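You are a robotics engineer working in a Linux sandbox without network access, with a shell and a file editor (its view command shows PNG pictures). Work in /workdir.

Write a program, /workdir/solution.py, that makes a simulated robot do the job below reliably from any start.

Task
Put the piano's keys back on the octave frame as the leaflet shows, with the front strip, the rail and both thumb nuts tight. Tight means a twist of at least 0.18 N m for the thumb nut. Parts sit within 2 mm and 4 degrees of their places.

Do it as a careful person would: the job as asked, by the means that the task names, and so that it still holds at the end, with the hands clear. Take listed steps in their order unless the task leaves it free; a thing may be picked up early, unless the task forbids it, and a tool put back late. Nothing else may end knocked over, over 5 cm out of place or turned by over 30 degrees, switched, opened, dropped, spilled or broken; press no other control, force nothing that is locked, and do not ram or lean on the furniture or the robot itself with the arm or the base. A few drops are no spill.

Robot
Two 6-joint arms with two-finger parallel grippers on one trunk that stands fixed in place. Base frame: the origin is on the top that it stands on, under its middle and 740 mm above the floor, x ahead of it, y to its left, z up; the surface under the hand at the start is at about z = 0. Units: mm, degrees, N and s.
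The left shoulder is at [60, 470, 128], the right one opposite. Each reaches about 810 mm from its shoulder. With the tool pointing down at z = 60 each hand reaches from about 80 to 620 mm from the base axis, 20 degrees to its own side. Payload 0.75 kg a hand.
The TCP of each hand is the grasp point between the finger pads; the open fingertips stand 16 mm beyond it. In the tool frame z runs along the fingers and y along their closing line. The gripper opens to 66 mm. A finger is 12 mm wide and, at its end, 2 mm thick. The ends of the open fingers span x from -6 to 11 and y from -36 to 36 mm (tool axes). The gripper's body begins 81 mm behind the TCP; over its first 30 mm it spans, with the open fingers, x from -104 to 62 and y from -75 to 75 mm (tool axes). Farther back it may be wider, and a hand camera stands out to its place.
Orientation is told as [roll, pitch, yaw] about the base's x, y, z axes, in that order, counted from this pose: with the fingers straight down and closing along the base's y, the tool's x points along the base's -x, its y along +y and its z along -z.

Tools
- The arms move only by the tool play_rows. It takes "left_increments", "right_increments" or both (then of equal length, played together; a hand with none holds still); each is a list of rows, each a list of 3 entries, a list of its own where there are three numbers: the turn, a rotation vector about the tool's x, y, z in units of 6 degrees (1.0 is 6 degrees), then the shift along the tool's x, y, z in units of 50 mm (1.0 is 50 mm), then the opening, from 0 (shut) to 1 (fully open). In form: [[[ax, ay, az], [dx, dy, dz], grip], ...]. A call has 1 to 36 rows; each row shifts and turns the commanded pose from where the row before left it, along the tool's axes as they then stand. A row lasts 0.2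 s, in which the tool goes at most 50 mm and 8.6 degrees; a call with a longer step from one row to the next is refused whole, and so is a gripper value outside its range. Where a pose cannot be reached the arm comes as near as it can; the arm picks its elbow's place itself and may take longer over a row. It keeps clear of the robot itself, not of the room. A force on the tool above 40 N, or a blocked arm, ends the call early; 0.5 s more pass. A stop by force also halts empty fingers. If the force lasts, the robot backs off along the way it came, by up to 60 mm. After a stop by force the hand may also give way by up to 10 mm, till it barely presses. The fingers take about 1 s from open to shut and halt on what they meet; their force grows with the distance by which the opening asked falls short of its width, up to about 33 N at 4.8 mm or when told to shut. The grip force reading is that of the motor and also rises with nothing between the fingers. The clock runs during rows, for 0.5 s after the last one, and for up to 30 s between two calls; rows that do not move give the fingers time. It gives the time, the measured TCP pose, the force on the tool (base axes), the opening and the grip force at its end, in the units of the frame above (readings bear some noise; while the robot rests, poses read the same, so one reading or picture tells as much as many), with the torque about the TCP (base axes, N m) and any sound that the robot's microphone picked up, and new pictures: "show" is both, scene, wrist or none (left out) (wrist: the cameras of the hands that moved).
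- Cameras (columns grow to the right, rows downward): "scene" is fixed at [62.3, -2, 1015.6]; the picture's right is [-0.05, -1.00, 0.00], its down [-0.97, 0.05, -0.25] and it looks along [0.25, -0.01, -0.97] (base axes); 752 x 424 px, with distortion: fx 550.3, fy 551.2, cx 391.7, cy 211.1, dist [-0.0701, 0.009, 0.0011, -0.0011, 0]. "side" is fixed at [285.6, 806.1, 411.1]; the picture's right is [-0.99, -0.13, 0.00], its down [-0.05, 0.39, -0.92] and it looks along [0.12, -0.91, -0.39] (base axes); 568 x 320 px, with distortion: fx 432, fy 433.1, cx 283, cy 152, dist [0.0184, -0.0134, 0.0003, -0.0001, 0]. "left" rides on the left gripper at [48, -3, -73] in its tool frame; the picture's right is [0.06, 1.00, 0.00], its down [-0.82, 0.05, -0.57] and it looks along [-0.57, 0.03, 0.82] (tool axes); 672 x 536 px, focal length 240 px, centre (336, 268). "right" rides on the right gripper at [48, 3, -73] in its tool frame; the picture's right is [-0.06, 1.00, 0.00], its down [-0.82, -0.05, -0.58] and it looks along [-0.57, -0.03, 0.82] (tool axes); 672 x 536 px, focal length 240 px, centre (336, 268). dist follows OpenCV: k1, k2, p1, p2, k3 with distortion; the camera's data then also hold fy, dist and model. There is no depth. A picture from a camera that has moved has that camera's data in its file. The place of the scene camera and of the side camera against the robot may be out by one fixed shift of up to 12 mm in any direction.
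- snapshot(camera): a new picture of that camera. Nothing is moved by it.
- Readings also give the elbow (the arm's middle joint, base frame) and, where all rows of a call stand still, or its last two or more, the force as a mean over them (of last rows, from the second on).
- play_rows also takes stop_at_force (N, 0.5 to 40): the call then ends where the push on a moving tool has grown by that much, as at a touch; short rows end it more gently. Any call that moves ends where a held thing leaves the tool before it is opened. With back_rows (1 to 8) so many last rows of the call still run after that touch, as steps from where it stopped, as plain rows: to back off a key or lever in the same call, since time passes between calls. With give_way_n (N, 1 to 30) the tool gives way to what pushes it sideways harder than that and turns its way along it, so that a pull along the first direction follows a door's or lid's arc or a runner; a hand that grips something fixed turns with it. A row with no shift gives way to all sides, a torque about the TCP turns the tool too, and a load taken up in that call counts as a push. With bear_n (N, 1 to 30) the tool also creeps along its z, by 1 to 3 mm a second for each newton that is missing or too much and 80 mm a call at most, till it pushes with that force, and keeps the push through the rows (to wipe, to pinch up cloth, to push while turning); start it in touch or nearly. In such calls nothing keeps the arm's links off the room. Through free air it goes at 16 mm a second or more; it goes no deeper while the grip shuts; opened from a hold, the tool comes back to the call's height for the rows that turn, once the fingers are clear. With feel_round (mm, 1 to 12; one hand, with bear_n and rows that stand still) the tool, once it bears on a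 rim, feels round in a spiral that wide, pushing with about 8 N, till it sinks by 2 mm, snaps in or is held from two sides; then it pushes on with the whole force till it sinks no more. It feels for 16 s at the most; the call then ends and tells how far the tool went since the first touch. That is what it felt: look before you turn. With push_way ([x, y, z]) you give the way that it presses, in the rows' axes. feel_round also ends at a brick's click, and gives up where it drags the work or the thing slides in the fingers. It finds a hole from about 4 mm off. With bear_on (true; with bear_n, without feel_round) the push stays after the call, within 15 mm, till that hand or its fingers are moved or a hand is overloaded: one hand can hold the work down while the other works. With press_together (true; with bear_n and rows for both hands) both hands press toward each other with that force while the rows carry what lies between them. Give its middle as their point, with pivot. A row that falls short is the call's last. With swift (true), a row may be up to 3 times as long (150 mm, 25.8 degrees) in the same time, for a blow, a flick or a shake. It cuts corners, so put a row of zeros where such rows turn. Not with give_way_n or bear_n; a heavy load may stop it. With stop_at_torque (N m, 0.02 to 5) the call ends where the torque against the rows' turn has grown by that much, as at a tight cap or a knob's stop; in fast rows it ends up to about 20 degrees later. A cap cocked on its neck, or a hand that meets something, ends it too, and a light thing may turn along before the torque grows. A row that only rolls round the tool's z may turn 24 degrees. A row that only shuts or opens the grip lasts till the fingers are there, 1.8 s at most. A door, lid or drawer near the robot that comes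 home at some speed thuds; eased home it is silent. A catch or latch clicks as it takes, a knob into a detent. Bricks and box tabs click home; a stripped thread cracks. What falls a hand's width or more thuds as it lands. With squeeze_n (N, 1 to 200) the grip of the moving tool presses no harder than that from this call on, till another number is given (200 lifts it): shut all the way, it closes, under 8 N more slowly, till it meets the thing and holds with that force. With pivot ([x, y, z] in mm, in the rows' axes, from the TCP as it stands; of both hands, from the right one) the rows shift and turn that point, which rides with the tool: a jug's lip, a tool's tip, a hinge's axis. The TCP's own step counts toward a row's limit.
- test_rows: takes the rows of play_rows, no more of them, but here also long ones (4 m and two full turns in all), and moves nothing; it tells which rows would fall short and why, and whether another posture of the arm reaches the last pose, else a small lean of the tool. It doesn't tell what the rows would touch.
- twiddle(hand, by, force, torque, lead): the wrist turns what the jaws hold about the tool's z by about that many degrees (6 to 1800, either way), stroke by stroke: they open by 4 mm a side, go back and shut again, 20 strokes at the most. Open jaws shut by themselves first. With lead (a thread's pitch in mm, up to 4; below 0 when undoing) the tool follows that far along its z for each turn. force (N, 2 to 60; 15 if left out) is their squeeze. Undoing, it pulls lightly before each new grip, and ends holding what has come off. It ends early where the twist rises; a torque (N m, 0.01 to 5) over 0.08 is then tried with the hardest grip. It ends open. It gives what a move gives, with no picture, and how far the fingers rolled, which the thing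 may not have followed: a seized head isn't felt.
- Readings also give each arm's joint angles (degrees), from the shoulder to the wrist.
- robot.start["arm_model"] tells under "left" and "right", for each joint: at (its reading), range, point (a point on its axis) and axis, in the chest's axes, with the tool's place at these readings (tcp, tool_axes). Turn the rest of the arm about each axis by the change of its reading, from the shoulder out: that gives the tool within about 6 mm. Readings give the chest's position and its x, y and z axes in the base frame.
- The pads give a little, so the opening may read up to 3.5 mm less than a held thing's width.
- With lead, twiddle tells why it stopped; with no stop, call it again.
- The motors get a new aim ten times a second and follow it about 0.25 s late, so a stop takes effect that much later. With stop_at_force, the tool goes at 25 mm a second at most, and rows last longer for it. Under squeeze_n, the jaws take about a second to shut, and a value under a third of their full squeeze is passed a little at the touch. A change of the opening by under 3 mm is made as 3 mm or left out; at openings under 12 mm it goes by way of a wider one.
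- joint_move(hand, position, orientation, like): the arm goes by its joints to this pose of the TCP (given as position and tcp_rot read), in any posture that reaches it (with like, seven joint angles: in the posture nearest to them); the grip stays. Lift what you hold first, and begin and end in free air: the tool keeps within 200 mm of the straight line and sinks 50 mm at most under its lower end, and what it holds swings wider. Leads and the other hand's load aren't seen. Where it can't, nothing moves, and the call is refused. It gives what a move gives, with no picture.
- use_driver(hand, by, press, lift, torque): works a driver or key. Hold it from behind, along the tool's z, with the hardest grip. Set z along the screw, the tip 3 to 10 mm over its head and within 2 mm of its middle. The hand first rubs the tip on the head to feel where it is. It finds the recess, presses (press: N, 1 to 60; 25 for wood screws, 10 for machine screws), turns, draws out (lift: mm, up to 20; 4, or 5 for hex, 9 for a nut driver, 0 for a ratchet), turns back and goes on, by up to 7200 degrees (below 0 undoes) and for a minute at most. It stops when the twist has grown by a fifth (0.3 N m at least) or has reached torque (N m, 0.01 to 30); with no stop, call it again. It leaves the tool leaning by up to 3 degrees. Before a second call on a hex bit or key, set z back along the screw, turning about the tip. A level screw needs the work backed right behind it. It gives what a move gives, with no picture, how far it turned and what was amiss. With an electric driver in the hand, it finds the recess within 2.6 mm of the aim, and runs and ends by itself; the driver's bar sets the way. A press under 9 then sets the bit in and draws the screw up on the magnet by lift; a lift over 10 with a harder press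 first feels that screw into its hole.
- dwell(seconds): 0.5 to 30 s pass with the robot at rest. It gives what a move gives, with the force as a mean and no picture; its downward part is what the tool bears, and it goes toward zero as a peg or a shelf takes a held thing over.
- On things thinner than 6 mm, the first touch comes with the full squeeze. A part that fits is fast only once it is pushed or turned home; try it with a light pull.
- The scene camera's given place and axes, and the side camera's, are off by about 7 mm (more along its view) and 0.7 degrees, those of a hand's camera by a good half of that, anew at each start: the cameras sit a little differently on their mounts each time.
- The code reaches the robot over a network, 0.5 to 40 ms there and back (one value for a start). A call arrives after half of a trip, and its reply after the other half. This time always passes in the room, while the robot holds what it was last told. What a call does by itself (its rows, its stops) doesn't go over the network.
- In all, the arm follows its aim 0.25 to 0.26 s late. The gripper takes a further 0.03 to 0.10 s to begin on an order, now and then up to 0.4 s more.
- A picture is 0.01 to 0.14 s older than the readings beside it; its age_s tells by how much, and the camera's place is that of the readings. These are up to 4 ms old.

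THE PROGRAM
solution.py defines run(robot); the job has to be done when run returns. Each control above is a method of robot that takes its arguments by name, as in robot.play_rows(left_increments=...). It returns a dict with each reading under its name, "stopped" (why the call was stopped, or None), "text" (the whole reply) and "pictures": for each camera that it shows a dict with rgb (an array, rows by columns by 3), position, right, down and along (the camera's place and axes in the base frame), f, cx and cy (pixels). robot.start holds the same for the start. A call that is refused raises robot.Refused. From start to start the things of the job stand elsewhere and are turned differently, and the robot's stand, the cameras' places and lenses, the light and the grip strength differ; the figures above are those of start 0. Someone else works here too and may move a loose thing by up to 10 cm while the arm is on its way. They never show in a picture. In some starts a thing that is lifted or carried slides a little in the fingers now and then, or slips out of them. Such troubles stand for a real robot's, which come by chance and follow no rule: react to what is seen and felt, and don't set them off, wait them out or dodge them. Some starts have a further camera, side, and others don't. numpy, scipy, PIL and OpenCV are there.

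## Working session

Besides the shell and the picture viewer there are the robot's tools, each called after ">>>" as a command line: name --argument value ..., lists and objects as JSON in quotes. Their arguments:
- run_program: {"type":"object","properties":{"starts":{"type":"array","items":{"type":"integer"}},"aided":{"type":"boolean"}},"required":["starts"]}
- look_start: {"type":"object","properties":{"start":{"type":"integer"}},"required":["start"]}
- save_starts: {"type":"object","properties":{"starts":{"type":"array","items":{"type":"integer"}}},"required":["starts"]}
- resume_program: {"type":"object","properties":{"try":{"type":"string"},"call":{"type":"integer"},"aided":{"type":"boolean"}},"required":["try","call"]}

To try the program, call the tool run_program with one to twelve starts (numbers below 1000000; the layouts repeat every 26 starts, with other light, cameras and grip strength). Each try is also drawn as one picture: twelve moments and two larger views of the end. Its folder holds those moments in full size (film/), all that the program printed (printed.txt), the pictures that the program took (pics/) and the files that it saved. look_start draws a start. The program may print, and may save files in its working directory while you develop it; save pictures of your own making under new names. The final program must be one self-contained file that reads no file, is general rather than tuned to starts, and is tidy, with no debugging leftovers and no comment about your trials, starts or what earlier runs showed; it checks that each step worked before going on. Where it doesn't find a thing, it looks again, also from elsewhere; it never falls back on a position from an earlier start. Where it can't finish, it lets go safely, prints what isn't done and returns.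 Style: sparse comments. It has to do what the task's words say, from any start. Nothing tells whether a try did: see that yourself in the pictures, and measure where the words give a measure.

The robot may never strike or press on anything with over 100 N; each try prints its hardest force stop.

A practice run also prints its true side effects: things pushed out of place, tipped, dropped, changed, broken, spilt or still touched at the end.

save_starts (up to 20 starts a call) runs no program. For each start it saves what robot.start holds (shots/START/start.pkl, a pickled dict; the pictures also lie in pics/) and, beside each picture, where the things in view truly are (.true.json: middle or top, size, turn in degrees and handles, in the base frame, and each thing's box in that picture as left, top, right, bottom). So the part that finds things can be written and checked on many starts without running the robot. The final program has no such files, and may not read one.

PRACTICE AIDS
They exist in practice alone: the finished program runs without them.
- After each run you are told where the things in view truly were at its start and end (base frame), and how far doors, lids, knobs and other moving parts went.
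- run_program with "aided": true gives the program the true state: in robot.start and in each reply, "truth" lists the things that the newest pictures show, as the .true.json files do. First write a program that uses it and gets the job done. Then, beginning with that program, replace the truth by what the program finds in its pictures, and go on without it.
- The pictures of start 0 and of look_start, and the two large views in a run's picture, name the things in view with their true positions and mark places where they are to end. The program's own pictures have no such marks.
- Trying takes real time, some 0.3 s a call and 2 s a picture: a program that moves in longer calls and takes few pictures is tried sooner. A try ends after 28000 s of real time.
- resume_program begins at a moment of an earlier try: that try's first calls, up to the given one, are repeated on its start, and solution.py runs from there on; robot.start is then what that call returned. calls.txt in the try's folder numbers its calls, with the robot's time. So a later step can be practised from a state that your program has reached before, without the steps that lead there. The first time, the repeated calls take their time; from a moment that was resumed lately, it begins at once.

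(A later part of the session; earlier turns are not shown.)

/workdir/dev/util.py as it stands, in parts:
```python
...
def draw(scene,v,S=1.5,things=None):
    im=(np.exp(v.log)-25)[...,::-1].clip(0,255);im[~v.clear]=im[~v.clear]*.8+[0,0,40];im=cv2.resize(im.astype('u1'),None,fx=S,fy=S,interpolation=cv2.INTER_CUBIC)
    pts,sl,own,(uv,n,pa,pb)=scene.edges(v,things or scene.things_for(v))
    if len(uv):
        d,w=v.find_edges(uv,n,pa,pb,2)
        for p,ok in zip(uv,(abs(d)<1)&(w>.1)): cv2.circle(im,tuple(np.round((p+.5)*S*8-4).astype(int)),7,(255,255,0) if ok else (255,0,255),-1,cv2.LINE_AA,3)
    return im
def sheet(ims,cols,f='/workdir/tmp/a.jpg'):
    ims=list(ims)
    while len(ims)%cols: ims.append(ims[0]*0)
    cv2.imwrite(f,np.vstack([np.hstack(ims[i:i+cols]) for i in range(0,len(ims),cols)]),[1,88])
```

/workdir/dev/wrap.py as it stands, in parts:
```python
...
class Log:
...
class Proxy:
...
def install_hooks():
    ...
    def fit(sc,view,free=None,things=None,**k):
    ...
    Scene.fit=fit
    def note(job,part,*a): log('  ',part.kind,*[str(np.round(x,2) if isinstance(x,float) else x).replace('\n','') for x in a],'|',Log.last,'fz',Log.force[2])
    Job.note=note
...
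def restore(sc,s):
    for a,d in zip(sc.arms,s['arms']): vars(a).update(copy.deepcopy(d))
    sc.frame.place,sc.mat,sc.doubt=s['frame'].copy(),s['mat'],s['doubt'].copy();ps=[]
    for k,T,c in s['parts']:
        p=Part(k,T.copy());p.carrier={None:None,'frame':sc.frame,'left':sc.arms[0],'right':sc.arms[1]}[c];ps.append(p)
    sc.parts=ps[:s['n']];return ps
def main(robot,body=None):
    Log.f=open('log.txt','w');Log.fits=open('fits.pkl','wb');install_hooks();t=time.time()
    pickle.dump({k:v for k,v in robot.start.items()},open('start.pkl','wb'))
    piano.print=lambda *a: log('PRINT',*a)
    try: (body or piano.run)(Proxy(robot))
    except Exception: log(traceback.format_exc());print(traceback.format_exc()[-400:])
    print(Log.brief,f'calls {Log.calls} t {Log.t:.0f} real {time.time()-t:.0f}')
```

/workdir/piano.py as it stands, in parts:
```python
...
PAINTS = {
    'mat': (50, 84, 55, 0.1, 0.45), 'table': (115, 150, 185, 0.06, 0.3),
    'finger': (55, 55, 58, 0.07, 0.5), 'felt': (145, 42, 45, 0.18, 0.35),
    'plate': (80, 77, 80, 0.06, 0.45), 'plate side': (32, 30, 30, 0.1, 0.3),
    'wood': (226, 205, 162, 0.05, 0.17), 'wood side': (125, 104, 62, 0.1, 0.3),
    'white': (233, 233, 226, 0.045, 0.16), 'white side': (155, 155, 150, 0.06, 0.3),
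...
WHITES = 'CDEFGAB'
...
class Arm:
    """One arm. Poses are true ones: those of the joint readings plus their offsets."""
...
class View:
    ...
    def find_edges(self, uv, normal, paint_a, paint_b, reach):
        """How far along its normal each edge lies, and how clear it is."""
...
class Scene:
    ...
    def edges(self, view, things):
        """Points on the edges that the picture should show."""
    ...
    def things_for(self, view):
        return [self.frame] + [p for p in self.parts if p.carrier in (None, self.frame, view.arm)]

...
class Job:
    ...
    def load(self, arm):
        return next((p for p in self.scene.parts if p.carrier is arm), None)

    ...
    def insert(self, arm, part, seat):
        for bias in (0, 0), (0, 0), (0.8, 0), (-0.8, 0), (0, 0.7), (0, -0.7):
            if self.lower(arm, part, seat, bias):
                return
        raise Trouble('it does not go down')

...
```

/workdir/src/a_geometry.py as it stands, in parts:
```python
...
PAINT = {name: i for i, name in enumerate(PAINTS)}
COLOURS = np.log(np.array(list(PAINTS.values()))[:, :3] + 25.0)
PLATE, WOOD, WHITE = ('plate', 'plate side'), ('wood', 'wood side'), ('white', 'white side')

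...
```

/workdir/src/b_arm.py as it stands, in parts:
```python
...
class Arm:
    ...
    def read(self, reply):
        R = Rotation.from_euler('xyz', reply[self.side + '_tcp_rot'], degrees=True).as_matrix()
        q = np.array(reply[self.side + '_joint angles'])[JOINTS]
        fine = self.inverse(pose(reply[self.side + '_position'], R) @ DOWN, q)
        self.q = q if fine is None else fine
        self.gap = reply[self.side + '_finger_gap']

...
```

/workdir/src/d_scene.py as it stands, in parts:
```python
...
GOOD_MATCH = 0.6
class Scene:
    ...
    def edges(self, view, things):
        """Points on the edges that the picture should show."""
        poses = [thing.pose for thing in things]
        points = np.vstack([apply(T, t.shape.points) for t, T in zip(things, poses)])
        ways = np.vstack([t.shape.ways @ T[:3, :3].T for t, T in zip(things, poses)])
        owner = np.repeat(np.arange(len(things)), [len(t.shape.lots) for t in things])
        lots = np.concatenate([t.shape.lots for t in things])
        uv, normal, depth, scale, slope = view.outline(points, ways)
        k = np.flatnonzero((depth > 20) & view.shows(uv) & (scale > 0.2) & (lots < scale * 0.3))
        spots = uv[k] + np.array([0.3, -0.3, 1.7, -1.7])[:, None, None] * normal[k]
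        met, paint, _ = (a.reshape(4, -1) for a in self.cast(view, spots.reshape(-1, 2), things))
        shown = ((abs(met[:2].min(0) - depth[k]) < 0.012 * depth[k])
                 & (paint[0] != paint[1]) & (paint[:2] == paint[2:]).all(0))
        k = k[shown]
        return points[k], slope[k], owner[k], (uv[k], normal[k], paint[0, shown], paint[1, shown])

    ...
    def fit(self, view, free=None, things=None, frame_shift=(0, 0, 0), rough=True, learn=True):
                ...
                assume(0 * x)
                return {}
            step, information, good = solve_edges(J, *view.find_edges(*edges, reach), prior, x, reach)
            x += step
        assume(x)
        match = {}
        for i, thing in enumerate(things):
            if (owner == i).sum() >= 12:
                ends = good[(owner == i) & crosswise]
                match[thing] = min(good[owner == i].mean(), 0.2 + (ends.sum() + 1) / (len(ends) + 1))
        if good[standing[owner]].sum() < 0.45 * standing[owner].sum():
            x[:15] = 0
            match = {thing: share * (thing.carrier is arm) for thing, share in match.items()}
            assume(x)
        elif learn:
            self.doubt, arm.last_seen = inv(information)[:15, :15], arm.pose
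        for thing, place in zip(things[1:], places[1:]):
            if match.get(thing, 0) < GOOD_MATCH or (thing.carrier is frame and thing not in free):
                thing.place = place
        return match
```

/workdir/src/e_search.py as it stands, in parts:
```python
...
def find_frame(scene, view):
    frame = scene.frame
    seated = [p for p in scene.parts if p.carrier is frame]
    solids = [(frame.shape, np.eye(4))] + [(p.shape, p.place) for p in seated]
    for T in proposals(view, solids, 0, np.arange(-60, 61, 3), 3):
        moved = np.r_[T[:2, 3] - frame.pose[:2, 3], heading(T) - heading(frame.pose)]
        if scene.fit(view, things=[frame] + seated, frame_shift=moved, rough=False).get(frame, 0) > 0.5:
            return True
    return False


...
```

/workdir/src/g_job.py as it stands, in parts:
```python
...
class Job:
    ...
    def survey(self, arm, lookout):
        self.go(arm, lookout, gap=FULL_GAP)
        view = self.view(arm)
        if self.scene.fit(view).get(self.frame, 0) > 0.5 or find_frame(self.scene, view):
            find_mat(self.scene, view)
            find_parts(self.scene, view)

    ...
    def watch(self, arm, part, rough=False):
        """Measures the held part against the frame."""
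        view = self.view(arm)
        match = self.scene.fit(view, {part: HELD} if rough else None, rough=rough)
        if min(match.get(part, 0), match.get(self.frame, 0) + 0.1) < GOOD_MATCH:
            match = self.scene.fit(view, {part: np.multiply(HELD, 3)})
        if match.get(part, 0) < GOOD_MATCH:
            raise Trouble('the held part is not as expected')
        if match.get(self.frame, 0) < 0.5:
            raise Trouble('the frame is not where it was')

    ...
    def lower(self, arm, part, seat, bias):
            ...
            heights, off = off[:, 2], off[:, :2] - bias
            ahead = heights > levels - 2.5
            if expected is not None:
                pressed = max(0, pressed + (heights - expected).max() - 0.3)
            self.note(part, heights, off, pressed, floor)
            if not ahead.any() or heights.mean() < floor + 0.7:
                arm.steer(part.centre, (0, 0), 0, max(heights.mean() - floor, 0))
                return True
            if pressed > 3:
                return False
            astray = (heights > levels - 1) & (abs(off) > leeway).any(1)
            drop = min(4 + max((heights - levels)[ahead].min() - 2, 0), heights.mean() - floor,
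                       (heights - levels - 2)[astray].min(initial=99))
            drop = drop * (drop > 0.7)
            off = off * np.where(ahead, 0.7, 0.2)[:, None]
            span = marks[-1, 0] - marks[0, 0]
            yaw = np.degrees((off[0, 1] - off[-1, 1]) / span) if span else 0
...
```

```bash
cd /workdir && head -30 runs/015_start0/log.txt | cut -c1-220; echo; head -64 runs/015_start1/log.txt | cut -c1-260
```

```text
[3] survey left (300, 130, 300, 0) t=6
[5]  fit l fr 0.45  [309.4 135.2 295.0] off [ 0.0 -0.0 -0.0 -1.8 -0.8 -0.0] F [306.1  23.0] 3.1 0.1s
[5]  fit l fr 0.46  [309.6 135.1 294.9] off [ 0.0 -0.0 -0.0 -1.8 -0.9 -0.0] F [306.3  22.9] 3.1 0.1s
[5]  fit l fr 0.45  [309.6 135.0 294.9] off [ 0.0  0.0 -0.0 -1.8 -0.9 -0.0] F [306.4  22.8] 3.1 0.1s
[5]  fit l fr 0.45  [309.6 135.0 294.9] off [ 0.0  0.0 -0.0 -1.8 -0.9 -0.0] F [306.5  22.8] 3.1 0.1s
[5] survey left (350, 260, 290, -12) t=8
[7]  fit l fr 0.51  [349.6 257.9 291.2] off [ 0.1 -0.2  0.2 -1.7 -0.7  0.1] F [305.7  24.8] 3.2 0.0s
[10] survey right (300, 130, 300, 0) t=17
[12]  fit r fr 0.46  [ 296.2 -126.8  296.0] off [ 0.3  0.4  0.1  0.8  0.1 -2.0] F [294.4  16.6] 1.0 0.1s
[12]  fit r fr 0.46  [ 296.0 -126.8  296.0] off [ 0.3  0.4  0.0  0.8  0.2 -1.9] F [294.3  16.4] 1.0 0.1s
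[12]  fit r fr 0.46  [ 295.9 -126.7  296.1] off [ 0.3  0.5 -0.0  0.8  0.2 -1.9] F [294.2  16.3] 0.9 0.1s
[12]  fit r fr 0.47  [ 295.8 -126.7  296.1] off [ 0.3  0.5 -0.0  0.8  0.3 -1.9] F [294.1  16.2] 0.9 0.1s
[12] survey right (350, 260, 290, -12) t=20
[14]  fit r fr 0.44  [ 352.2 -262.7  289.8] off [-0.1  0.4  0.1  0.7  0.4 -2.9] F [296.5  13.1] 1.3 0.0s
[14] install C  t=23
[14] survey left (200, 240, 250, 0) t=23
[17]  fit l fr 0.00  [201.4 241.4 247.9] off [ 1.7  0.8 -0.6 -1.5 -1.1 -0.1] F [296.5  13.1] 1.3 0.1s
[17]  fit l fr 0.00  [201.4 241.4 247.9] off [ 1.7  0.8 -0.6 -1.5 -1.1 -0.1] F [296.5  13.1] 1.3 0.0s
[17]  fit l fr 0.00  [201.4 241.4 247.9] off [ 1.7  0.8 -0.6 -1.5 -1.1 -0.1] F [296.5  13.1] 1.3 0.0s
[17] survey right (200, 240, 250, 0) t=27
[20]  fit r fr 0.00  [ 198.2 -242.6  250.2] off [-0.1  0.4  0.1  0.7  0.4 -2.9] F [296.5  13.1] 1.3 0.0s
[20]  fit r fr 0.00  [ 198.2 -242.6  250.2] off [-0.1  0.4  0.1  0.7  0.4 -2.9] F [296.5  13.1] 1.3 0.0s
[20]  fit r fr 0.00  [ 198.2 -242.6  250.2] off [-0.1  0.4  0.1  0.7  0.4 -2.9] F [296.5  13.1] 1.3 0.0s
[20]  fit r fr 0.00  [ 198.2 -242.6  250.2] off [-0.1  0.4  0.1  0.7  0.4 -2.9] F [296.5  13.1] 1.3 0.0s
[20] survey left (230, 60, 230, 0) t=31
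[23]  fit l fr 0.00  [233.3  59.1 224.8] off [ 1.7  0.8 -0.6 -1.5 -1.1 -0.1] F [296.5  13.1] 1.3 0.1s
[23]  fit l fr 0.00  [233.3  59.1 224.8] off [ 1.7  0.8 -0.6 -1.5 -1.1 -0.1] F [296.5  13.1] 1.3 0.1s
[23]  fit l fr 0.00  [233.3  59.1 224.8] off [ 1.7  0.8 -0.6 -1.5 -1.1 -0.1] F [296.5  13.1] 1.3 0.1s
[23]  fit l fr 0.00  [233.3  59.1 224.8] off [ 1.7  0.8 -0.6 -1.5 -1.1 -0.1] F [296.5  13.1] 1.3 0.1s
[23] survey right (230, 60, 230, 0) t=36

[3] survey left (300, 130, 300, 0) t=6
[5]  fit l fr 0.00  [301.2 130.2 297.6] off [0.0 0.0 0.0 0.0 0.0 0.0] F [300.0   0.0] 0.0 0.1s
[5]  fit l fr 0.93  [313.9 131.0 296.2] off [-0.0  0.2  0.1 -3.2 -1.8  0.1] F [310.6 -24.6] -3.7 0.1s
[5] survey left (350, 260, 290, -12) t=8
[7]  fit l fr 0.66  [349.5 257.6 291.3] off [ 0.2  0.4  0.1 -3.2 -2.4  1.0] F [313.0 -27.0] -2.9 0.1s
[10] survey right (300, 130, 300, 0) t=21
[12]  fit r fr 0.71  [ 308.1 -135.0  294.9] off [-1.2  1.5 -1.3 -1.5  1.7 -1.5] F [309.7 -27.8] -3.5 0.2s
[12] survey right (350, 260, 290, -12) t=24
[14]  fit r fr 0.94  [ 348.8 -261.2  285.8] off [-1.4  3.4 -3.7 -0.9  3.3 -1.6] F [308.6 -26.6] -3.9 0.1s
[14] install C  t=29
[14] survey left (200, 240, 250, 0) t=29
[17]  fit l fr 0.67  [199.4 245.1 245.7] off [ 0.1  0.4  0.3 -3.5 -2.2  0.2] F [308.9 -26.8] -3.8 0.2s
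[17] pick left C  t=35
[19]  fit l fr 0.56 C 1.00 [342.5 283.0  92.6] off [ 0.2  0.2  0.1 -2.7 -2.5  0.1] F [309.0 -26.9] -3.7 0.3s
[21]  fit l fr 0.00 C 1.00 [343.3 290.9  62.9] off [ 0.1  0.3  0.1 -2.6 -2.5  0.0] F [309.0 -27.0] -3.7 0.2s
[23]  fit l fr 0.00 C 1.00 [342.6 290.8  36.8] off [ 0.1  0.2 -0.1 -2.5 -2.3 -0.0] F [309.0 -27.0] -3.7 0.2s
[24] lower left C  (0, 0) t=43
[26]  fit l fr 0.77 C 1.00 hand [-94.1  -0.1   7.4] [-0.0 -0.4 -0.1] [316.6  49.4 111.1] off [ 0.2  0.2 -0.0 -2.8 -1.8  0.1] F [308.8 -26.8] -3.7 0.4s
[28]    C [34.2 34.3 34.3] [[-1.2 -1.2] [-1.2 -1.9] [-1.2 -1.9]] 0 0 | fr 0.75 C 1.00 hand [-94.1  -0.1   7.4] [-0.1 -0.4 -0.1] fz 2.2
[30]    C [29.3 29.2 29.2] [[-0.9 -0.3] [-0.9 -0.8] [-0.9 -0.8]] 0.49 0 | fr 0.76 C 1.00 hand [-94.1  -0.1   7.4] [-0.1 -0.4 -0.1] fz 0.5
[32]    C [28.3 28.2 28.2] [[-0.5  0.1] [-0.5 -0.3] [-0.5 -0.3]] 0 0 | fr 0.75 C 1.00 hand [-94.1  -0.1   7.4] [-0.1 -0.4 -0.2] fz 2.3
[34]    C [24.2 23.9 23.9] [[-0.2  0.6] [-0.2  0.2] [-0.2  0.2]] 0 0 | fr 0.76 C 1.00 hand [-94.1  -0.1   7.4] [-0.1 -0.4 -0.1] fz 1.9
[36]    C [18.5 18.0 18.0] [[-0.1  0.7] [-0.1  0.4] [-0.1  0.4]] 0 0 | fr 0.77 C 1.00 hand [-94.1  -0.1   7.4] [-0.2 -0.4 -0.1] fz 1.2
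[38]    C [16.3 15.3 15.4] [[ 0.7  0.0] [ 0.7 -0.2] [ 0.7 -0.2]] 1.48 0 | fr 0.77 C 1.00 hand [-94.1  -0.1   7.4] [-0.2 -0.4 -0.1] fz 1.9
[40]    C [10.2  9.1  9.2] [[ 0.5 -0.1] [ 0.5 -0.3] [ 0.5 -0.3]] 2.39 0 | fr 0.79 C 0.99 hand [-94.1  -0.1   7.4] [-0.2 -0.5 -0.1] fz 2.9
[42]    C [5.7 4.4 4.5] [[0.5 0.1] [0.5 0.0] [0.5 0.0]] 1.59 0 | fr 0.84 C 0.94 hand [-94.1  -0.1   7.4] [-0.2 -0.5 -0.1] fz 2.5
[45] check left C  t=61
[46]  fit l fr 0.76 C 0.98 [318.3  49.2  98.6] off [ 0.4  0.3 -0.3 -3.0 -1.4  0.3] F [308.5 -26.5] -3.8 0.4s
[46]    C check 0.98 [[-0.0  0.5  0.4] [-0.0  0.7  1.1] [-0.0  0.7  1.1]] | fr 0.76 C 0.98 fz -3.9
[46] install D  t=61
[46] pick right D  t=61
[49]  fit r fr 0.74 D 0.97 [ 307.7 -189.8   91.4] off [-1.3  2.4 -3.0 -1.2  3.5 -1.6] F [308.6 -26.3] -3.8 0.3s
[51]  fit r fr 0.66 D 0.98 [ 309.4 -187.0   63.6] off [-1.2  2.3 -3.0 -1.3  3.5 -1.5] F [308.6 -26.4] -3.8 0.2s
[53]  fit r fr 0.64 D 1.00 [ 311.4 -187.5   37.0] off [-1.2  2.1 -2.8 -1.3  3.5 -1.5] F [308.6 -26.2] -3.8 0.2s
[54] lower right D  (0, 0) t=72
[56]  fit r fr 0.77 D 0.97 hand [-94.9   0.0   8.1] [0.0 0.3 0.2] [317.0  23.1 118.0] off [-1.2  1.9 -3.3 -1.2  3.2 -1.3] F [308.1 -27.3] -3.7 0.5s
[58]    D [22.0 23.2 23.1] [[-0.6 -0.7] [-0.6 -1.3] [-0.6 -1.2]] 0 0 | fr 0.78 D 0.97 hand [-94.9  -0.0   8.1] [0.0 0.2 0.1] fz 0.0
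[60]    D [21.8 23.1 23.0] [[-0.4 -0.3] [-0.4 -0.9] [-0.4 -0.9]] 0.96 0 | fr 0.78 D 0.98 hand [-94.9  -0.0   8.1] [0.0 0.2 0.2] fz 0.5
[62]    D [21.5 23.2 23.1] [[-0.5  0.1] [-0.5 -0.4] [-0.5 -0.3]] 2.04 0 | fr 0.78 D 0.98 hand [-94.9  -0.0   8.0] [0.0 0.3 0.2] fz 1.0
[64]    D [18.5 20.2 20.0] [[-0.6  0.2] [-0.6  0.0] [-0.6  0.0]] 4.09 0 | fr 0.77 D 0.99 hand [-94.9  -0.0   8.1] [0.0 0.2 0.2] fz 0.6
[64] lower right D  (0, 0) t=81
[66]  fit r fr 0.77 D 0.99 hand [-94.9  -0.0   8.1] [0.0 0.2 0.1] [315.3  18.8 106.6] off [-1.2  2.3 -3.8 -1.2  3.8 -1.5] F [307.5 -28.8] -3.6 0.5s
[68]    D [34.5 34.7 34.7] [[ 0.1 -1.6] [ 0.1 -1.2] [ 0.1 -1.3]] 0 0 | fr 0.76 D 0.98 hand [-94.9  -0.0   8.2] [0.0 0.2 0.1] fz -0.3
[70]    D [28.5 28.6 28.6] [[-0.5 -0.6] [-0.5 -0.7] [-0.5 -0.7]] 0 0 | fr 0.77 D 0.98 hand [-94.9  -0.0   8.1] [0.0 0.2 0.1] fz 0.1
[72]    D [27.7 27.5 27.5] [[-0.1  0.5] [-0.1  0.5] [-0.1  0.5]] 2.94 0 | fr 0.77 D 0.99 hand [-94.9  -0.0   8.0] [0.0 0.2 0.2] fz 0.0
[74]    D [22.3 22.1 22.2] [[-0.5 -0.4] [-0.5 -0.6] [-0.5 -0.6]] 1.32 0 | fr 0.79 D 1.00 hand [-94.9  -0.0   8.1] [0.0 0.2 0.1] fz 0.3
[76]    D [21.7 21.4 21.4] [[-0.2  0.6] [-0.2  0.4] [-0.2  0.4]] 4.71 0 | fr 0.78 D 0.99 hand [-94.9  -0.0   8.0] [0.0 0.2 0.2] fz 0.4
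[76] lower right D  (0.8, 0) t=90
[78]  fit r fr 0.78 D 0.98 hand [-94.9  -0.0   7.9] [0.0 0.4 0.1] [313.9  17.5 109.5] off [-1.2  2.4 -4.0 -1.2  4.1 -1.4] F [307.3 -29.3] -3.6 0.5s
[80]    D [34.5 34.1 34.1] [[-0.3 -1.3] [-0.3 -1.7] [-0.3 -1.6]] 0 0 | fr 0.77 D 0.98 hand [-94.9  -0.0   8.0] [0.0 0.3 0.1] fz -0.7
[82]    D [32.8 31.6 31.7] [[0.7 1.4] [0.7 1.0] [0.7 1.1]] 4.01 0 | fr 0.75 D 0.97 hand [-94.9   0.0   7.9] [0.0 0.4 0.1] fz 1.8
[82] lower right D  (-0.8, 0) t=94
[84]  fit r fr 0.79 D 0.97 hand [-94.9  -0.0   8.1] [0.1 0.3 0.1] [314.2  18.4 112.1] off [-1.2  2.5 -4.1 -1.2  4.2 -1.4] F [307.1 -29.4] -3.7 0.4s
[86]    D [30.9 31.3 31.3] [[-0.0 -1.1] [-0.0 -1.8] [-0.0 -1.7]] 0 0 | fr 0.78 D 0.99 hand [-94.9  -0.0   8.0] [0.1 0.3 0.1] fz 0.6
[88]    D [29.4 30.4 30.3] [[-0.5  0.0] [-0.5 -0.6] [-0.5 -0.5]] 1.17 0 | fr 0.78 D 0.98 hand [-94.9  -0.0   7.9] [0.1 0.4 0.1] fz 1.1
[90]    D [25.0 25.8 25.7] [[ 0.3 -0.1] [ 0.3 -0.4] [ 0.3 -0.4]] 1.36 0 | fr 0.77 D 0.99 hand [-94.9  -0.0   7.9] [0.1 0.3 0.1] fz 0.6
[92]    D [22.2 22.9 22.8] [[ 0.4  0.0] [ 0.4 -0.3] [ 0.4 -0.3]] 2.22 0 | fr 0.77 D 1.00 hand [-94.9  -0.0   7.8] [0.1 0.3 0.1] fz 1.6
[94]    D [17.3 18.0 17.9] [[ 0.3 -0.3] [ 0.3 -0.6] [ 0.3 -0.6]] 2.07 0 | fr 0.79 D 1.00 hand [-94.9  -0.0   7.8] [0.1 0.4 0.1] fz 0.3
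[96]    D [15.4 15.8 15.8] [[0.6 0.2] [0.6 0.5] [0.6 0.5]] 3.94 0 | fr 0.80 D 0.99 hand [-94.9  -0.0   7.8] [0.1 0.4 0.1] fz 0.9
[96] lower right D  (0, 0.7) t=104
[98]  fit r fr 0.80 D 0.96 hand [-94.9   0.0   8.0] [ 0.1  0.3 -0.1] [313.8  16.9 111.6] off [-1.2  2.5 -4.1 -1.2  4.2 -1.4] F [307.3 -29.3] -3.7 0.5s
[100]    D [39.8 39.1 39.2] [[0.9 0.4] [0.9 0.2] [0.9 0.2]] 0 0 | fr 0.78 D 0.98 hand [-94.9   0.0   7.9] [ 0.1  0.4 -0.1] fz 1.7
[102]    D [28.1 27.9 27.9] [[-0.1 -0.4] [-0.1 -0.7] [-0.1 -0.7]] 0 0 | fr 0.78 D 0.97 hand [-94.9   0.0   7.9] [ 0.1  0.4 -0.1] fz 0.9
[104]    D [26.2 25.8 25.8] [[0.0 0.3] [0.0 0.0] [0.0 0.0]] 1.75 0 | fr 0.76 D 0.98 hand [-94.9   0.0   7.8] [ 0.2  0.4 -0.1] fz 1.7
```

```bash
cd /workdir && cat >> dev/util.py <<'EOF'
sys.path.insert(0,'/workdir/dev')
import wrap,os
def run_dir(r): return sorted(glob.glob(f'/workdir/runs/{r}*'))[0] if '_' not in r else f"/workdir/runs/{r.split('_')[0]}_start{r.split('_')[1]}"
def records(r):
    out=[]
    with open(run_dir(r)+'/fits.pkl','rb') as f:
        while 1:
            try: out.append(pickle.load(f))
            except Exception: return out
def picture(r,call,side):
    b=f'{run_dir(r)}/pics/{call:03d}_{side}';p=json.load(open(b+'.json'));p['rgb']=cv2.imread(b+'.png')[...,::-1];return p
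_st={}
def rebuild(r,rec,when='before'):
    if r not in _st: _st[r]=pickle.load(open(run_dir(r)+'/start.pkl','rb'))
    arms=[Arm(types.SimpleNamespace(start=_st[r]),s) for s in('left','right')];sc=Scene(arms);ps=wrap.restore(sc,rec[when])
    a=arms[rec['side']=='right'];v=View(a,picture(r,rec['call'],a.side));return sc,v,ps
def refit(sc,v,ps,rec,**k):
    g=lambda i: sc.frame if i<0 else ps[i]
    return sc.fit(v,{g(i):s for i,s in rec['free'].items()},rec['things'] and [g(i) for i in rec['things']],**{**rec['k'],**k})
np.set_printoptions(precision=2,suppress=True,linewidth=200)
EOF
cat > dev/show.py <<'EOF'
from util import *
# show.py run scale cols calls...   (overlay after the last fit of each call; 'r' suffix = raw)
r,S,cols=sys.argv[1],float(sys.argv[2]),int(sys.argv[3]);R={x['call']:x for x in records(r)};ims=[]
for c in sys.argv[4:]:
    raw=c.endswith('r');c=int(c.rstrip('r'))
    if c in R and not raw: sc,v,ps=rebuild(r,R[c],'after');im=draw(sc,v,S)
    else: im=cv2.resize(cv2.imread(glob.glob(f'{run_dir(r)}/pics/{c:03d}_*.png')[0]),None,fx=S,fy=S,interpolation=cv2.INTER_CUBIC)
    cv2.putText(im,str(c),(5,20),0,.7,(0,255,255),2);ims.append(im)
sheet(ims,cols)
EOF
cat runs/015_start1/pics/026_left.json; ls runs/015_start1/pics | head -12 | tr '\n' ' '; python dev/show.py 015_1 1.2 2 32 44r 46 74 2>&1 | tail -3
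```

```text
000_left.json 000_left.png 000_right.json 000_right.png 000_scene.json 000_scene.png 000_side.json 000_side.png 004_left.json 004_left.png 006_left.json 006_left.png     b=f'{run_dir(r)}/pics/{call:03d}_{side}';p=json.load(open(b+'.json'));p['rgb']=cv2.imread(b+'.png')[...,::-1];return p
                                                         ~~~~^^^^^^^^^^^
FileNotFoundError: [Errno 2] No such file or directory: '/workdir/runs/015_start1/pics/032_left.json'cat: runs/015_start1/pics/026_left.json: No such file or directory
```

```bash
cd /workdir && head -20 runs/015_start1/calls.txt | tr '\n' ';'; echo; ls runs/015_start1/pics/*.png | xargs -n1 basename | tr '\n' ' '; cat runs/015_start1/pics/004_left.json; python -c "
import sys;sys.path.insert(0,'dev')
from util import *
print([x['call'] for x in records('015_1')])"
```

```text
1 2.4 s play_rows;2 5.5 s play_rows;3 5.5 s snapshot;4 8.4 s play_rows;5 8.4 s snapshot;6 14.2 s play_rows;7 14.3 s snapshot;8 18.4 s play_rows;9 20.7 s play_rows;10 20.7 s snapshot;11 23.7 s play_rows;12 23.7 s snapshot;13 29.3 s play_rows;14 29.3 s snapshot;15 33.1 s play_rows;16 34.8 s play_rows;17 34.8 s snapshot;18 38.2 s play_rows;19 38.2 s snapshot;20 39.9 s play_rows;
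000_left.png 000_right.png 000_scene.png 000_side.png 004_left.png 006_left.png 009_left.png 013_right.png 015_right.png 018_right.png 022_left.png 024_left.png 027_left.png 029_left.png 033_left.png 035_left.png 037_left.png 039_left.png 042_left.png 044_left.png 046_left.png 048_left.png 050_left.png 055_left.png 059_right.png 061_right.png 064_right.png 067_right.png 070_right.png 072_right.png 074_right.png 076_right.png 079_right.png 081_right.png 083_right.png 085_right.png 088_right.png 090_right.png 092_right.png 094_right.png 097_right.png 099_right.png 101_right.png 103_right.png 106_right.png 108_right.png 110_right.png 112_right.png 114_right.png 117_right.png 119_right.png 121_right.png 124_right.png 126_right.png 128_right.png 130_right.png 133_right.png 135_right.png 137_right.png 139_right.png {"position": [56.6, 229.9, 234.6], "right": [-0.0532, 0.9984, 0.0196], "down": [0.9811, 0.0486, 0.1875], "along": [0.1863, 0.0291, -0.9821], "f": 240.4, "cx": 336.0, "cy": 268.0, "age_s": 0.115}[5, 5, 7, 12, 14, 17, 19, 21, 23, 26, 28, 30, 32, 34, 36, 38, 40, 42, 46, 49, 51, 53, 56, 58, 60, 62, 64, 66, 68, 70, 72, 74, 76, 78, 80, 82, 84, 86, 88, 90, 92, 94, 96, 98, 100, 102, 104, 106, 108, 110, 112, 114, 116, 118, 120]
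```

```bash
cd /workdir && python - <<'EOF'
s=open('dev/util.py').read()
s=s.replace('''def picture(r,call,side):
    b=f'{run_dir(r)}/pics/{call:03d}_{side}';''','''def picfile(r,call):
    d=run_dir(r);snaps=[int(l.split()[0]) for l in open(d+'/calls.txt') if 'snapshot' in l]
    fs=sorted((f for f in glob.glob(d+'/pics/*.png') if '/000_' not in f),key=lambda f:int(f.split('/')[-1].split('_')[0]))
    return fs[len(fs)-len(snaps)+snaps.index(call)] if call in snaps else None
def picture(r,call,side):
    b=picfile(r,call)[:-4];''')
open('dev/util.py','w').write(s)
s=open('dev/show.py').read()
s=s.replace("glob.glob(f'{run_dir(r)}/pics/{c:03d}_*.png')[0]","picfile(r,c)")
open('dev/show.py','w').write(s)
EOF
python dev/show.py 015_1 1.2 2 32 42r 46 74 2>&1 | tail -3
```

```text
(no output)
```

View /workdir/tmp/a.jpg

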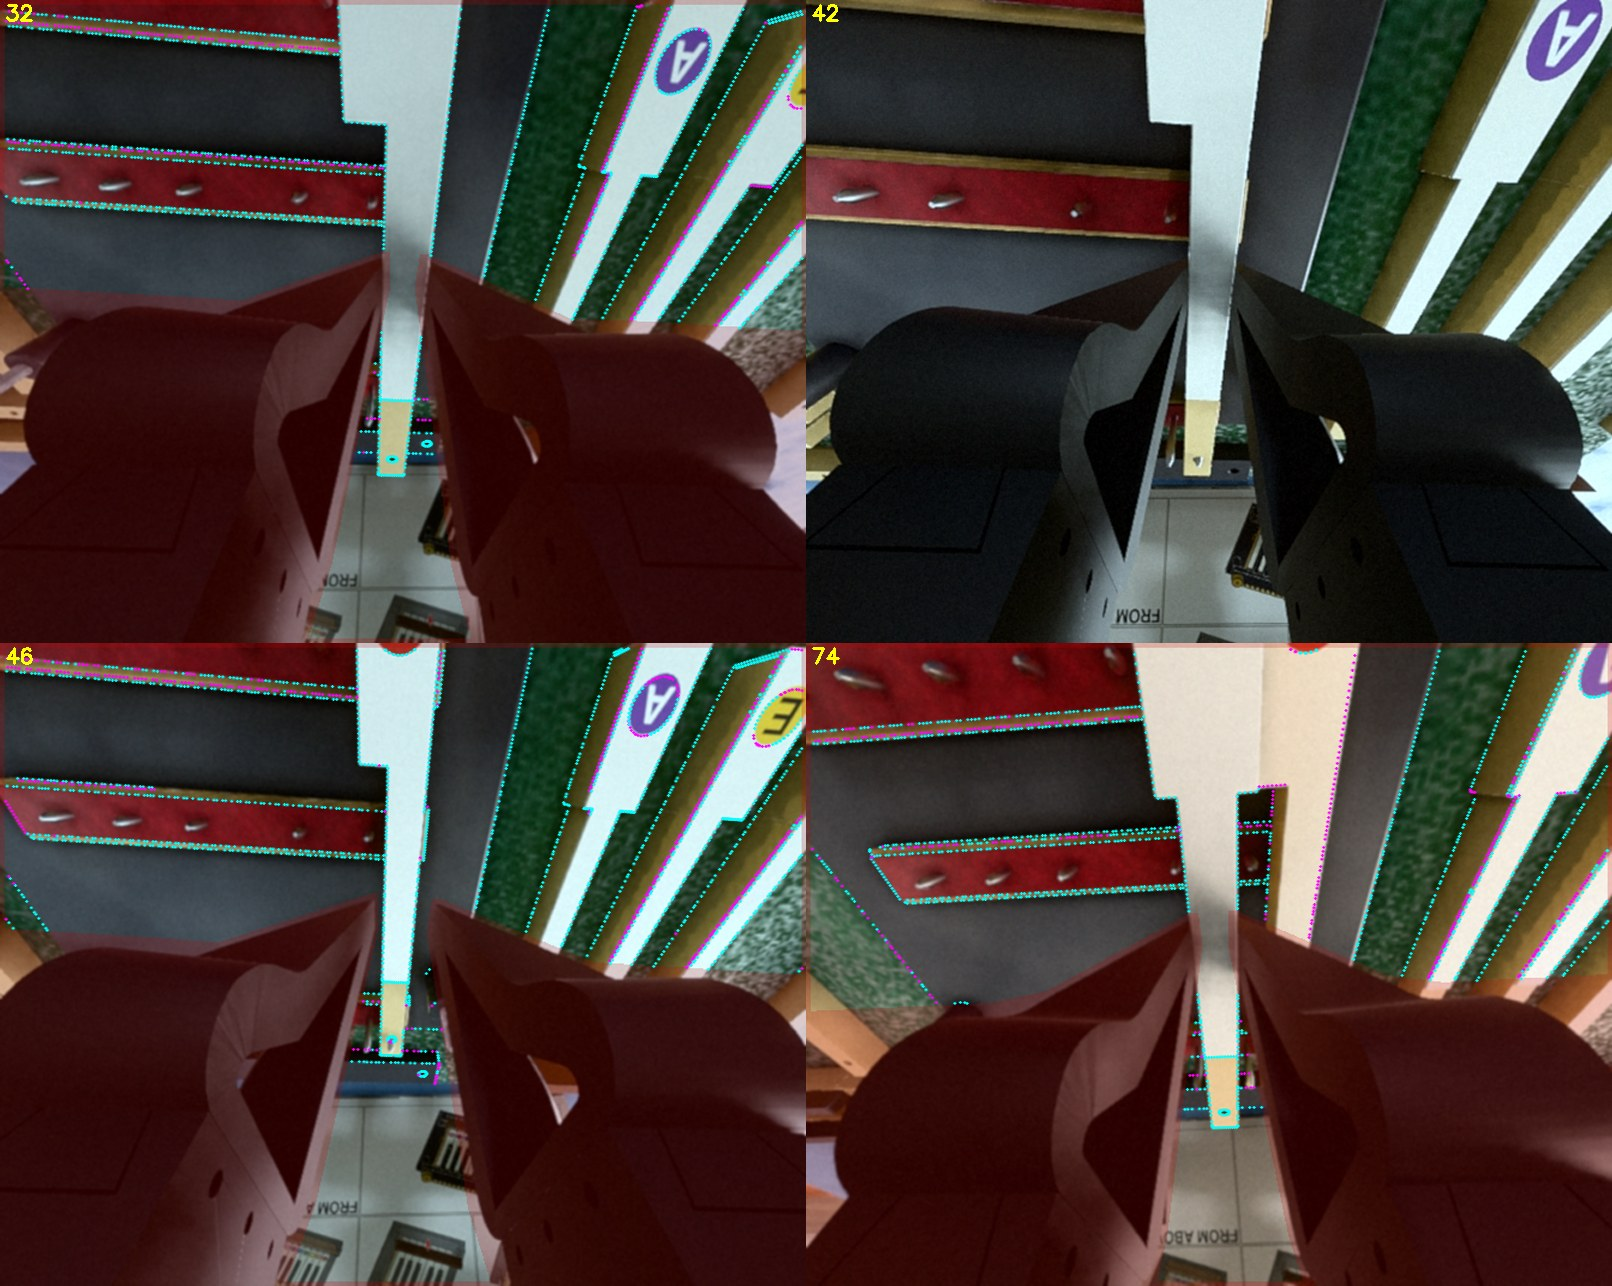

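```bash
cd /workdir && cat > dev/zoom.py <<'EOF'
from util import *
# zoom.py run scale x0 y0 x1 y1 cols calls...
r,S=sys.argv[1],float(sys.argv[2]);x0,y0,x1,y1=[int(int(v)*S) for v in sys.argv[3:7]];cols=int(sys.argv[7]);R={x['call']:x for x in records(r)};ims=[]
for c in sys.argv[8:]:
    raw=c.endswith('r');c=int(c.rstrip('r'))
    if c in R and not raw: sc,v,ps=rebuild(r,R[c],'after');im=draw(sc,v,S)
    else: im=cv2.resize(cv2.imread(picfile(r,c)),None,fx=S,fy=S,interpolation=cv2.INTER_CUBIC)
    im=im[y0:y1,x0:x1].copy();cv2.putText(im,str(c),(5,20),0,.7,(0,255,255),2);ims.append(im)
sheet(ims,cols)
EOF
python dev/zoom.py 015_1 2.6 0 0 672 250 1 74 46
```

```text
(no output)
```

View /workdir/tmp/a.jpg

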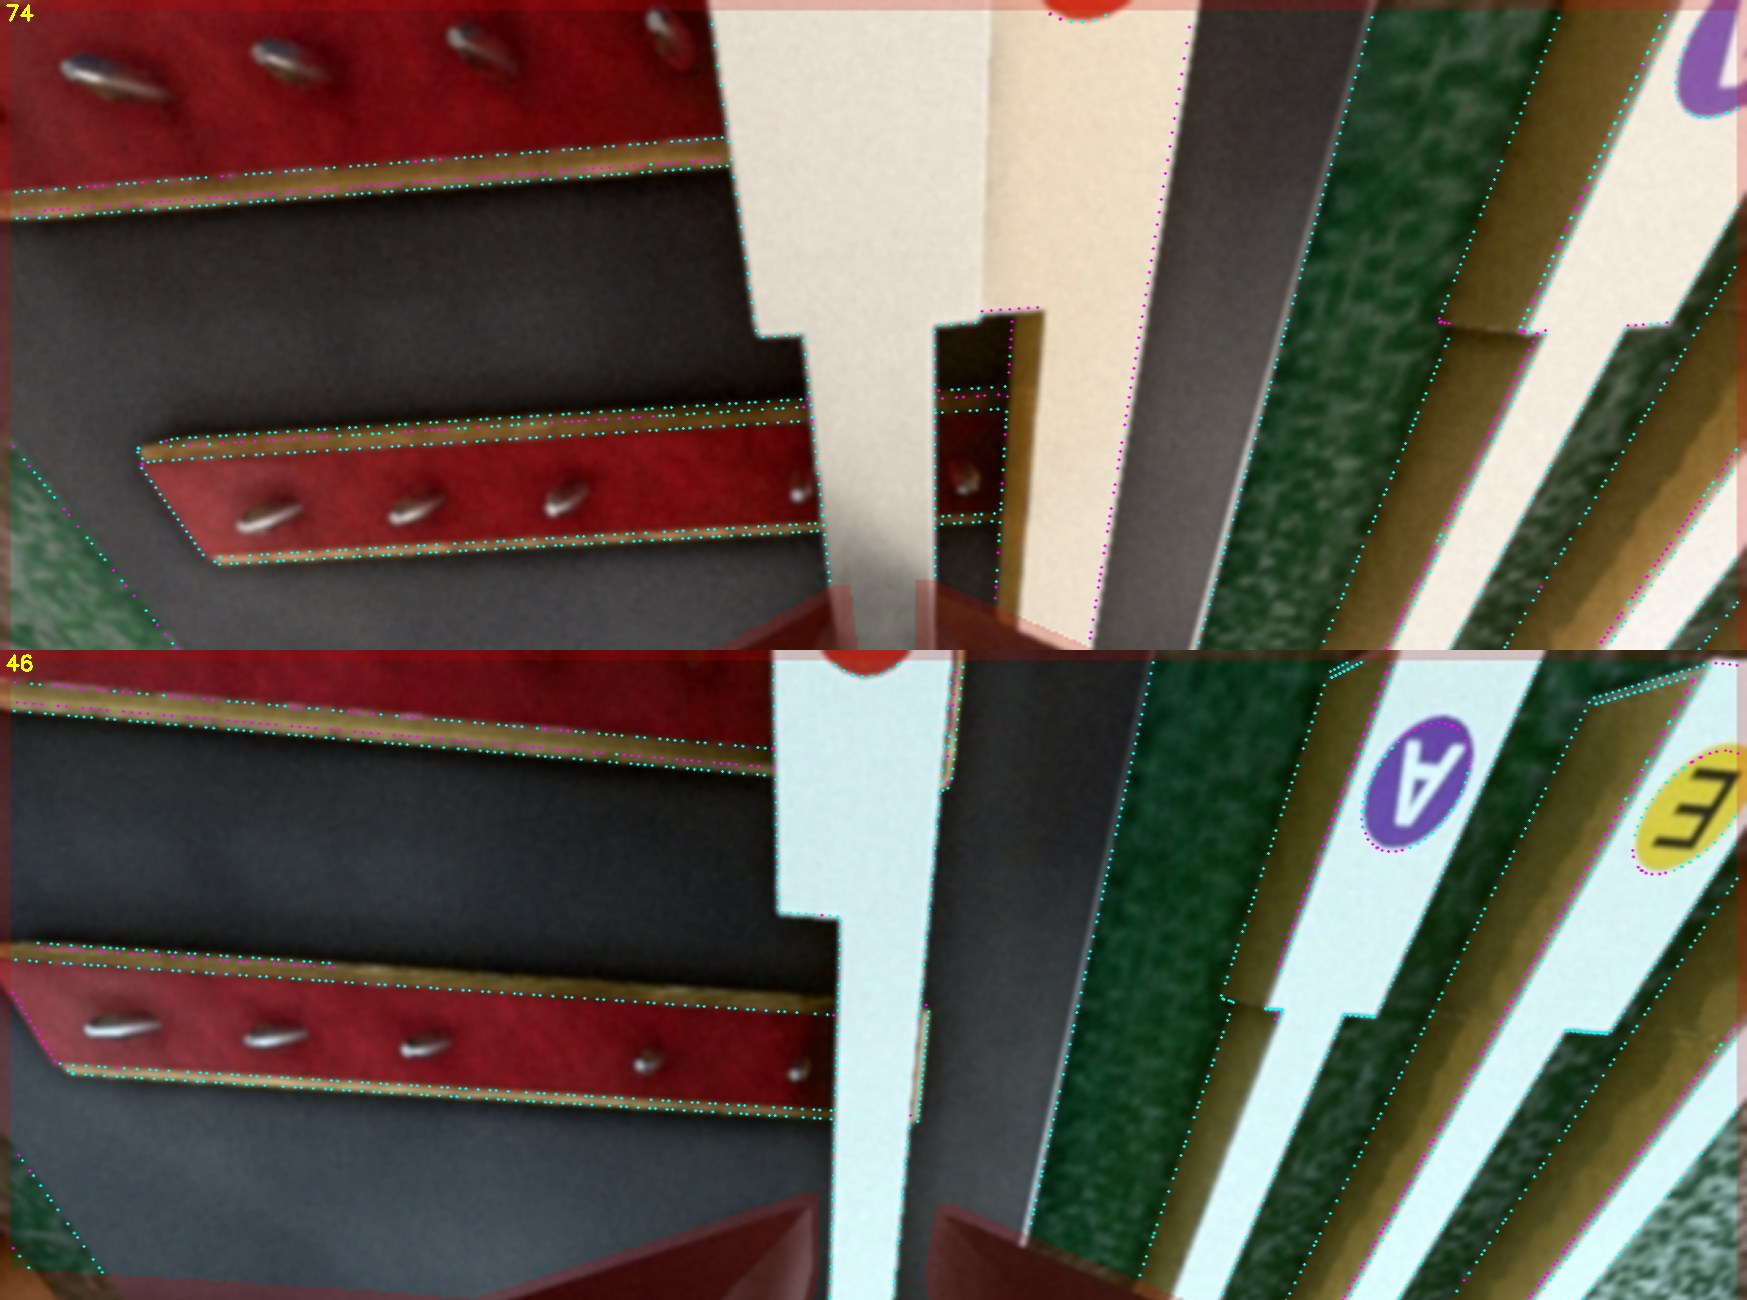

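```bash
cd /workdir && cat > dev/pairs.py <<'EOF'
from util import *
import collections
S=collections.defaultdict(list);N=list(PAINTS)
for r in sys.argv[2:]:
  for rec in records(r)[::int(sys.argv[1])]:
    if not rec['match']: continue
    sc,v,ps=rebuild(r,rec,'after');th=sc.things_for(v);pts,sl,own,(uv,n,pa,pb)=sc.edges(v,th)
    if not len(uv): continue
    d,w=v.find_edges(uv,n,pa,pb,2);ok=np.array([rec['match'].get(-1 if t is sc.frame else ps.index(t),0)>.55 and t.carrier is not sc.frame for t in th])
    for i in np.flatnonzero(ok[own]):
        a,b,s=(pa[i],pb[i],1) if pa[i]<pb[i] else (pb[i],pa[i],-1);k=th[own[i]].kind
        S['W' if k in WHITES else k,N[a],N[b]].append((d[i]*s,w[i]))
for k,v in sorted(S.items()):
    v=np.array(v);g=(abs(v[:,0])<1)&(v[:,1]>.1)
    if len(v)>40*len(sys.argv[2:]): print(*k,sep='/',end=f' n{len(v)} g{g.mean():.2f} b{np.median(v[v[:,1]>.1,0]) if g.any() else 0:+.2f} | ')
EOF
python dev/pairs.py 1 015_1
```

```text
W/felt/white n1258 g1.00 b+0.11 | W/mat/white n7135 g0.96 b+0.07 | W/mat/white side n197 g0.74 b-0.22 | W/mat/wood n767 g0.97 b+0.22 | W/mat/wood side n7722 g0.96 b+0.02 | W/plate/white n2502 g1.00 b+0.09 | W/plate/wood n365 g1.00 b+0.24 | W/plate side/wood n179 g1.00 b+0.32 | W/table/white n62 g1.00 b+0.06 | W/table/wood n1052 g0.90 b+0.26 | W/white/A n1478 g0.90 b-0.02 | W/white/B n42 g1.00 b-0.02 | W/white/C n49 g0.94 b-0.00 | W/white/D n115 g0.97 b+0.12 | W/white/E n210 g0.67 b-0.29 | W/white/F n62 g0.55 b-0.39 | W/white/white side n5515 g0.92 b-0.15 | W/wood/hole n938 g0.99 b-0.32 | W/wood/white n1193 g0.93 b-0.14 | W/wood/white side n54 g0.02 b-0.38 | W/wood/wood side n216 g0.88 b-0.30 | W/wood side/white n484 g0.79 b+0.23 | W/wood side/white side n11213 g0.18 b-1.50 | black/mat/black n155 g0.57 b-0.24 | black/mat/wood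 n147 g1.00 b+0.25 | black/mat/wood side n498 g0.91 b-0.04 | black/table/wood n49 g1.00 b+0.03 | black/wood/black n188 g0.91 b+0.02 | black/wood/hole n139 g0.99 b-0.27 | black/wood/wood side n304 g0.67 b-0.14 | black/wood side/black n147 g0.73 b-0.44 | frame/felt/plate n891 g0.92 b-0.08 | frame/felt/wood n10354 g0.96 b+0.10 | frame/mat/felt n166 g0.80 b-0.41 | frame/mat/plate n4758 g0.73 b-0.12 | frame/mat/plate side n362 g0.31 b-0.21 | frame/plate/plate side n793 g0.62 b+0.22 | frame/plate/steel n58 g0.88 b-0.11 | frame/plate/wood n3854 g1.00 b+0.08 | frame/plate/wood side n6345 g0.97 b+0.00 | frame/table/plate n131 g0.01 b+1.49 | frame/wood/wood side n6059 g0.17 b-2.07 | rail/mat/plate side n239 g0.26 b+1.39 | rail/plate/hole n210 g0.98 b-0.16 | rail/plate/plate side n262 g0.83 b+0.12 | rail/table/plate n201 g0.89 b-0.34 | strip/brown/brown side n192 g1.00 b+0.00 | strip/mat/brown side n248 g0.94 b-0.11 | strip/table/brown n173 g0.95 b-0.26 | 
```

```bash
cd /workdir && python - <<'EOF'
s=open('src/a_geometry.py').read()
s=s.replace("""PLATE, WOOD, WHITE =""","""DISTINCT = ~np.eye(len(PAINTS), dtype=bool)
for first, second in ('wood', 'wood side'), ('white side', 'wood side'), ('mat', 'plate side'):
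    DISTINCT[PAINT[first], PAINT[second]] = DISTINCT[PAINT[second], PAINT[first]] = False
PLATE, WOOD, WHITE =""")
open('src/a_geometry.py','w').write(s)
s=open('src/d_scene.py').read()
s=s.replace("(paint[0] != paint[1]) &","DISTINCT[paint[0], paint[1]] &")
s=s.replace("""                ends = good[(owner == i) & crosswise]
                match[thing] = min(good[owner == i].mean(), 0.2 + (ends.sum() + 1) / (len(ends) + 1))
        if good[standing[owner]].sum() < 0.45 * standing[owner].sum():
""","""                ways = (good[(owner == i) & k] for k in (crosswise, ~crosswise))
                match[thing] = min(good[owner == i].mean(), *(0.2 + (g.sum() + 1) / (len(g) + 1) for g in ways))
        if match.get(frame, 1) < GOOD_MATCH and (owner == 0).sum() > 60 or (
                good[standing[owner]].sum() < 0.5 * standing[owner].sum()):
""")
s=s.replace("""            match = {thing: share * (thing.carrier is arm) for thing, share in match.items()}
""","""            match = {thing: share for thing, share in match.items() if thing.carrier is arm}
""")
open('src/d_scene.py','w').write(s)
s=open('src/e_search.py').read()
s=s.replace("rough=False).get(frame, 0) > 0.5:","rough=False).get(frame, 0) > GOOD_MATCH:")
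open('src/e_search.py','w').write(s)
s=open('src/g_job.py').read()
s=s.replace("if self.scene.fit(view).get(self.frame, 0) > 0.5 or find_frame(self.scene, view):","if self.scene.mat and self.scene.fit(view) or find_frame(self.scene, view):")
s=s.replace("""        if min(match.get(part, 0), match.get(self.frame, 0) + 0.1) < GOOD_MATCH:""","""        if min(match.get(part, 0), match.get(self.frame, 0)) < GOOD_MATCH:""").replace("if match.get(self.frame, 0) < 0.5:","if match.get(self.frame, 0) < GOOD_MATCH:")
s=s.replace("if pressed > 3:","if pressed > 7:")
open('src/g_job.py','w').write(s)
s=open('dev/wrap.py').read()
s=s.replace("""    def note(""","""    play0=Arm.play
    def play(a,aims,*x,**k):
        q0,c0=a.q.copy(),a.command.copy()
        try: return play0(a,aims,*x,**k)
        finally: pickle.dump((Log.calls,a.side,q0,c0,np.array(aims),a.q.copy(),a.lag.copy(),a.offset.copy(),a.gap,Log.force),Log.moves);Log.moves.flush()
    Arm.play=play
    def note(""").replace("Log.fits=open('fits.pkl','wb');","Log.fits=open('fits.pkl','wb');Log.moves=open('moves.pkl','wb');").replace("print(traceback.format_exc()[-400:])","print(traceback.format_exc()[-150:])")
open('dev/wrap.py','w').write(s)
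EOF
./build.sh; cat > dev/t8.py <<'EOF'
from util import *
for r in sys.argv[1:]:
  o=[]
  for rec in records(r)[:22]:
    sc,v,ps=rebuild(r,rec);m=refit(sc,v,ps,rec);o.append(f"{rec['call']}:{rec['match'].get(-1,0):.2f}>{m.get(sc.frame,0):.2f}")
  print(*o)
EOF
python dev/t8.py 015_0 015_1; python dev/t4.py 2>&1 | grep -A0 missing | cut -c1-150
```

```text
5:0.45>0.84 5:0.46>0.00 5:0.45>0.00 5:0.45>0.00 7:0.51>0.00 12:0.46>0.00 12:0.46>0.00 12:0.46>0.00 12:0.47>0.00 14:0.44>0.00 17:0.00>0.00 17:0.00>0.00 17:0.00>0.00 20:0.00>0.00 20:0.00>0.00 20:0.00>0.00 20:0.00>0.00 23:0.00>0.00 23:0.00>0.00 23:0.00>0.00 23:0.00>0.00 26:0.00>0.00
5:0.00>0.00 5:0.93>0.93 7:0.66>0.73 12:0.71>0.71 14:0.94>0.96 17:0.67>0.76 19:0.56>1.00 21:0.00>0.00 23:0.00>0.00 26:0.77>0.94 28:0.75>0.97 30:0.76>0.97 32:0.75>0.95 34:0.76>0.98 36:0.77>0.98 38:0.77>0.99 40:0.79>0.94 42:0.84>0.98 46:0.76>0.91 49:0.74>0.91 51:0.66>0.83 53:0.64>0.78
   missing [] frame off [-1.82  1.37  0.00] 1.9 errs [ 3  3  3 49  2  3  1  2  2  2  3  1  1  2  4  4] mat [37.63 -1.47] [165.06 388.97]
--
   missing [] frame off [-3.10 10.03  0.00] 0.3 errs [ 2  3 18  4  3  0  1  1  1  1  4  0  1  1  3 66] mat [42.43 -1.29] [169.73 393.27]
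--
   missing ['nut'] frame off [0.42 9.56 0.00] -0.1 errs [ 1  1  1 12  2  2  2  0  1  1  1  1  1  1  0] mat [40.72 -0.95] [165.69 388.94]
--
   missing ['nut'] frame off [ 3.99 -0.99  0.00] -0.2 errs [0 0 1 1 2 1 1 1 1 1 1 1 0 1 1] mat [38.44 -1.20] [164.86 387.09]
--
   missing [] frame off [-1.47  6.02  0.00] 0.1 errs [ 1  2  2  3  3  1  2  0  1  1  3  1  1  1  2 66] mat [36.81 -2.13] [162.72 386.03]
--
   missing [] frame off [-0.26 -0.60  0.00] 1.7 errs [ 2  2  1  1  6 65  1  0  1  1  1  1  1  2  1  1] mat [38.84  2.44] [165.44 390.47]
--
   missing [] frame off [-6.99  0.37  0.00] -1.0 errs [ 1  1  0  1  1  1 64  1  1  1  0  0  2  1  2  1] mat [37.99 -2.15] [163.45 387.80]
--
   missing [] frame off [-0.24  1.83  0.00] 0.2 errs [ 3  2  9  3  4  3 64  4  1  1  3  4  2  3  1  1] mat [40.99 -0.77] [166.32 388.95]
```

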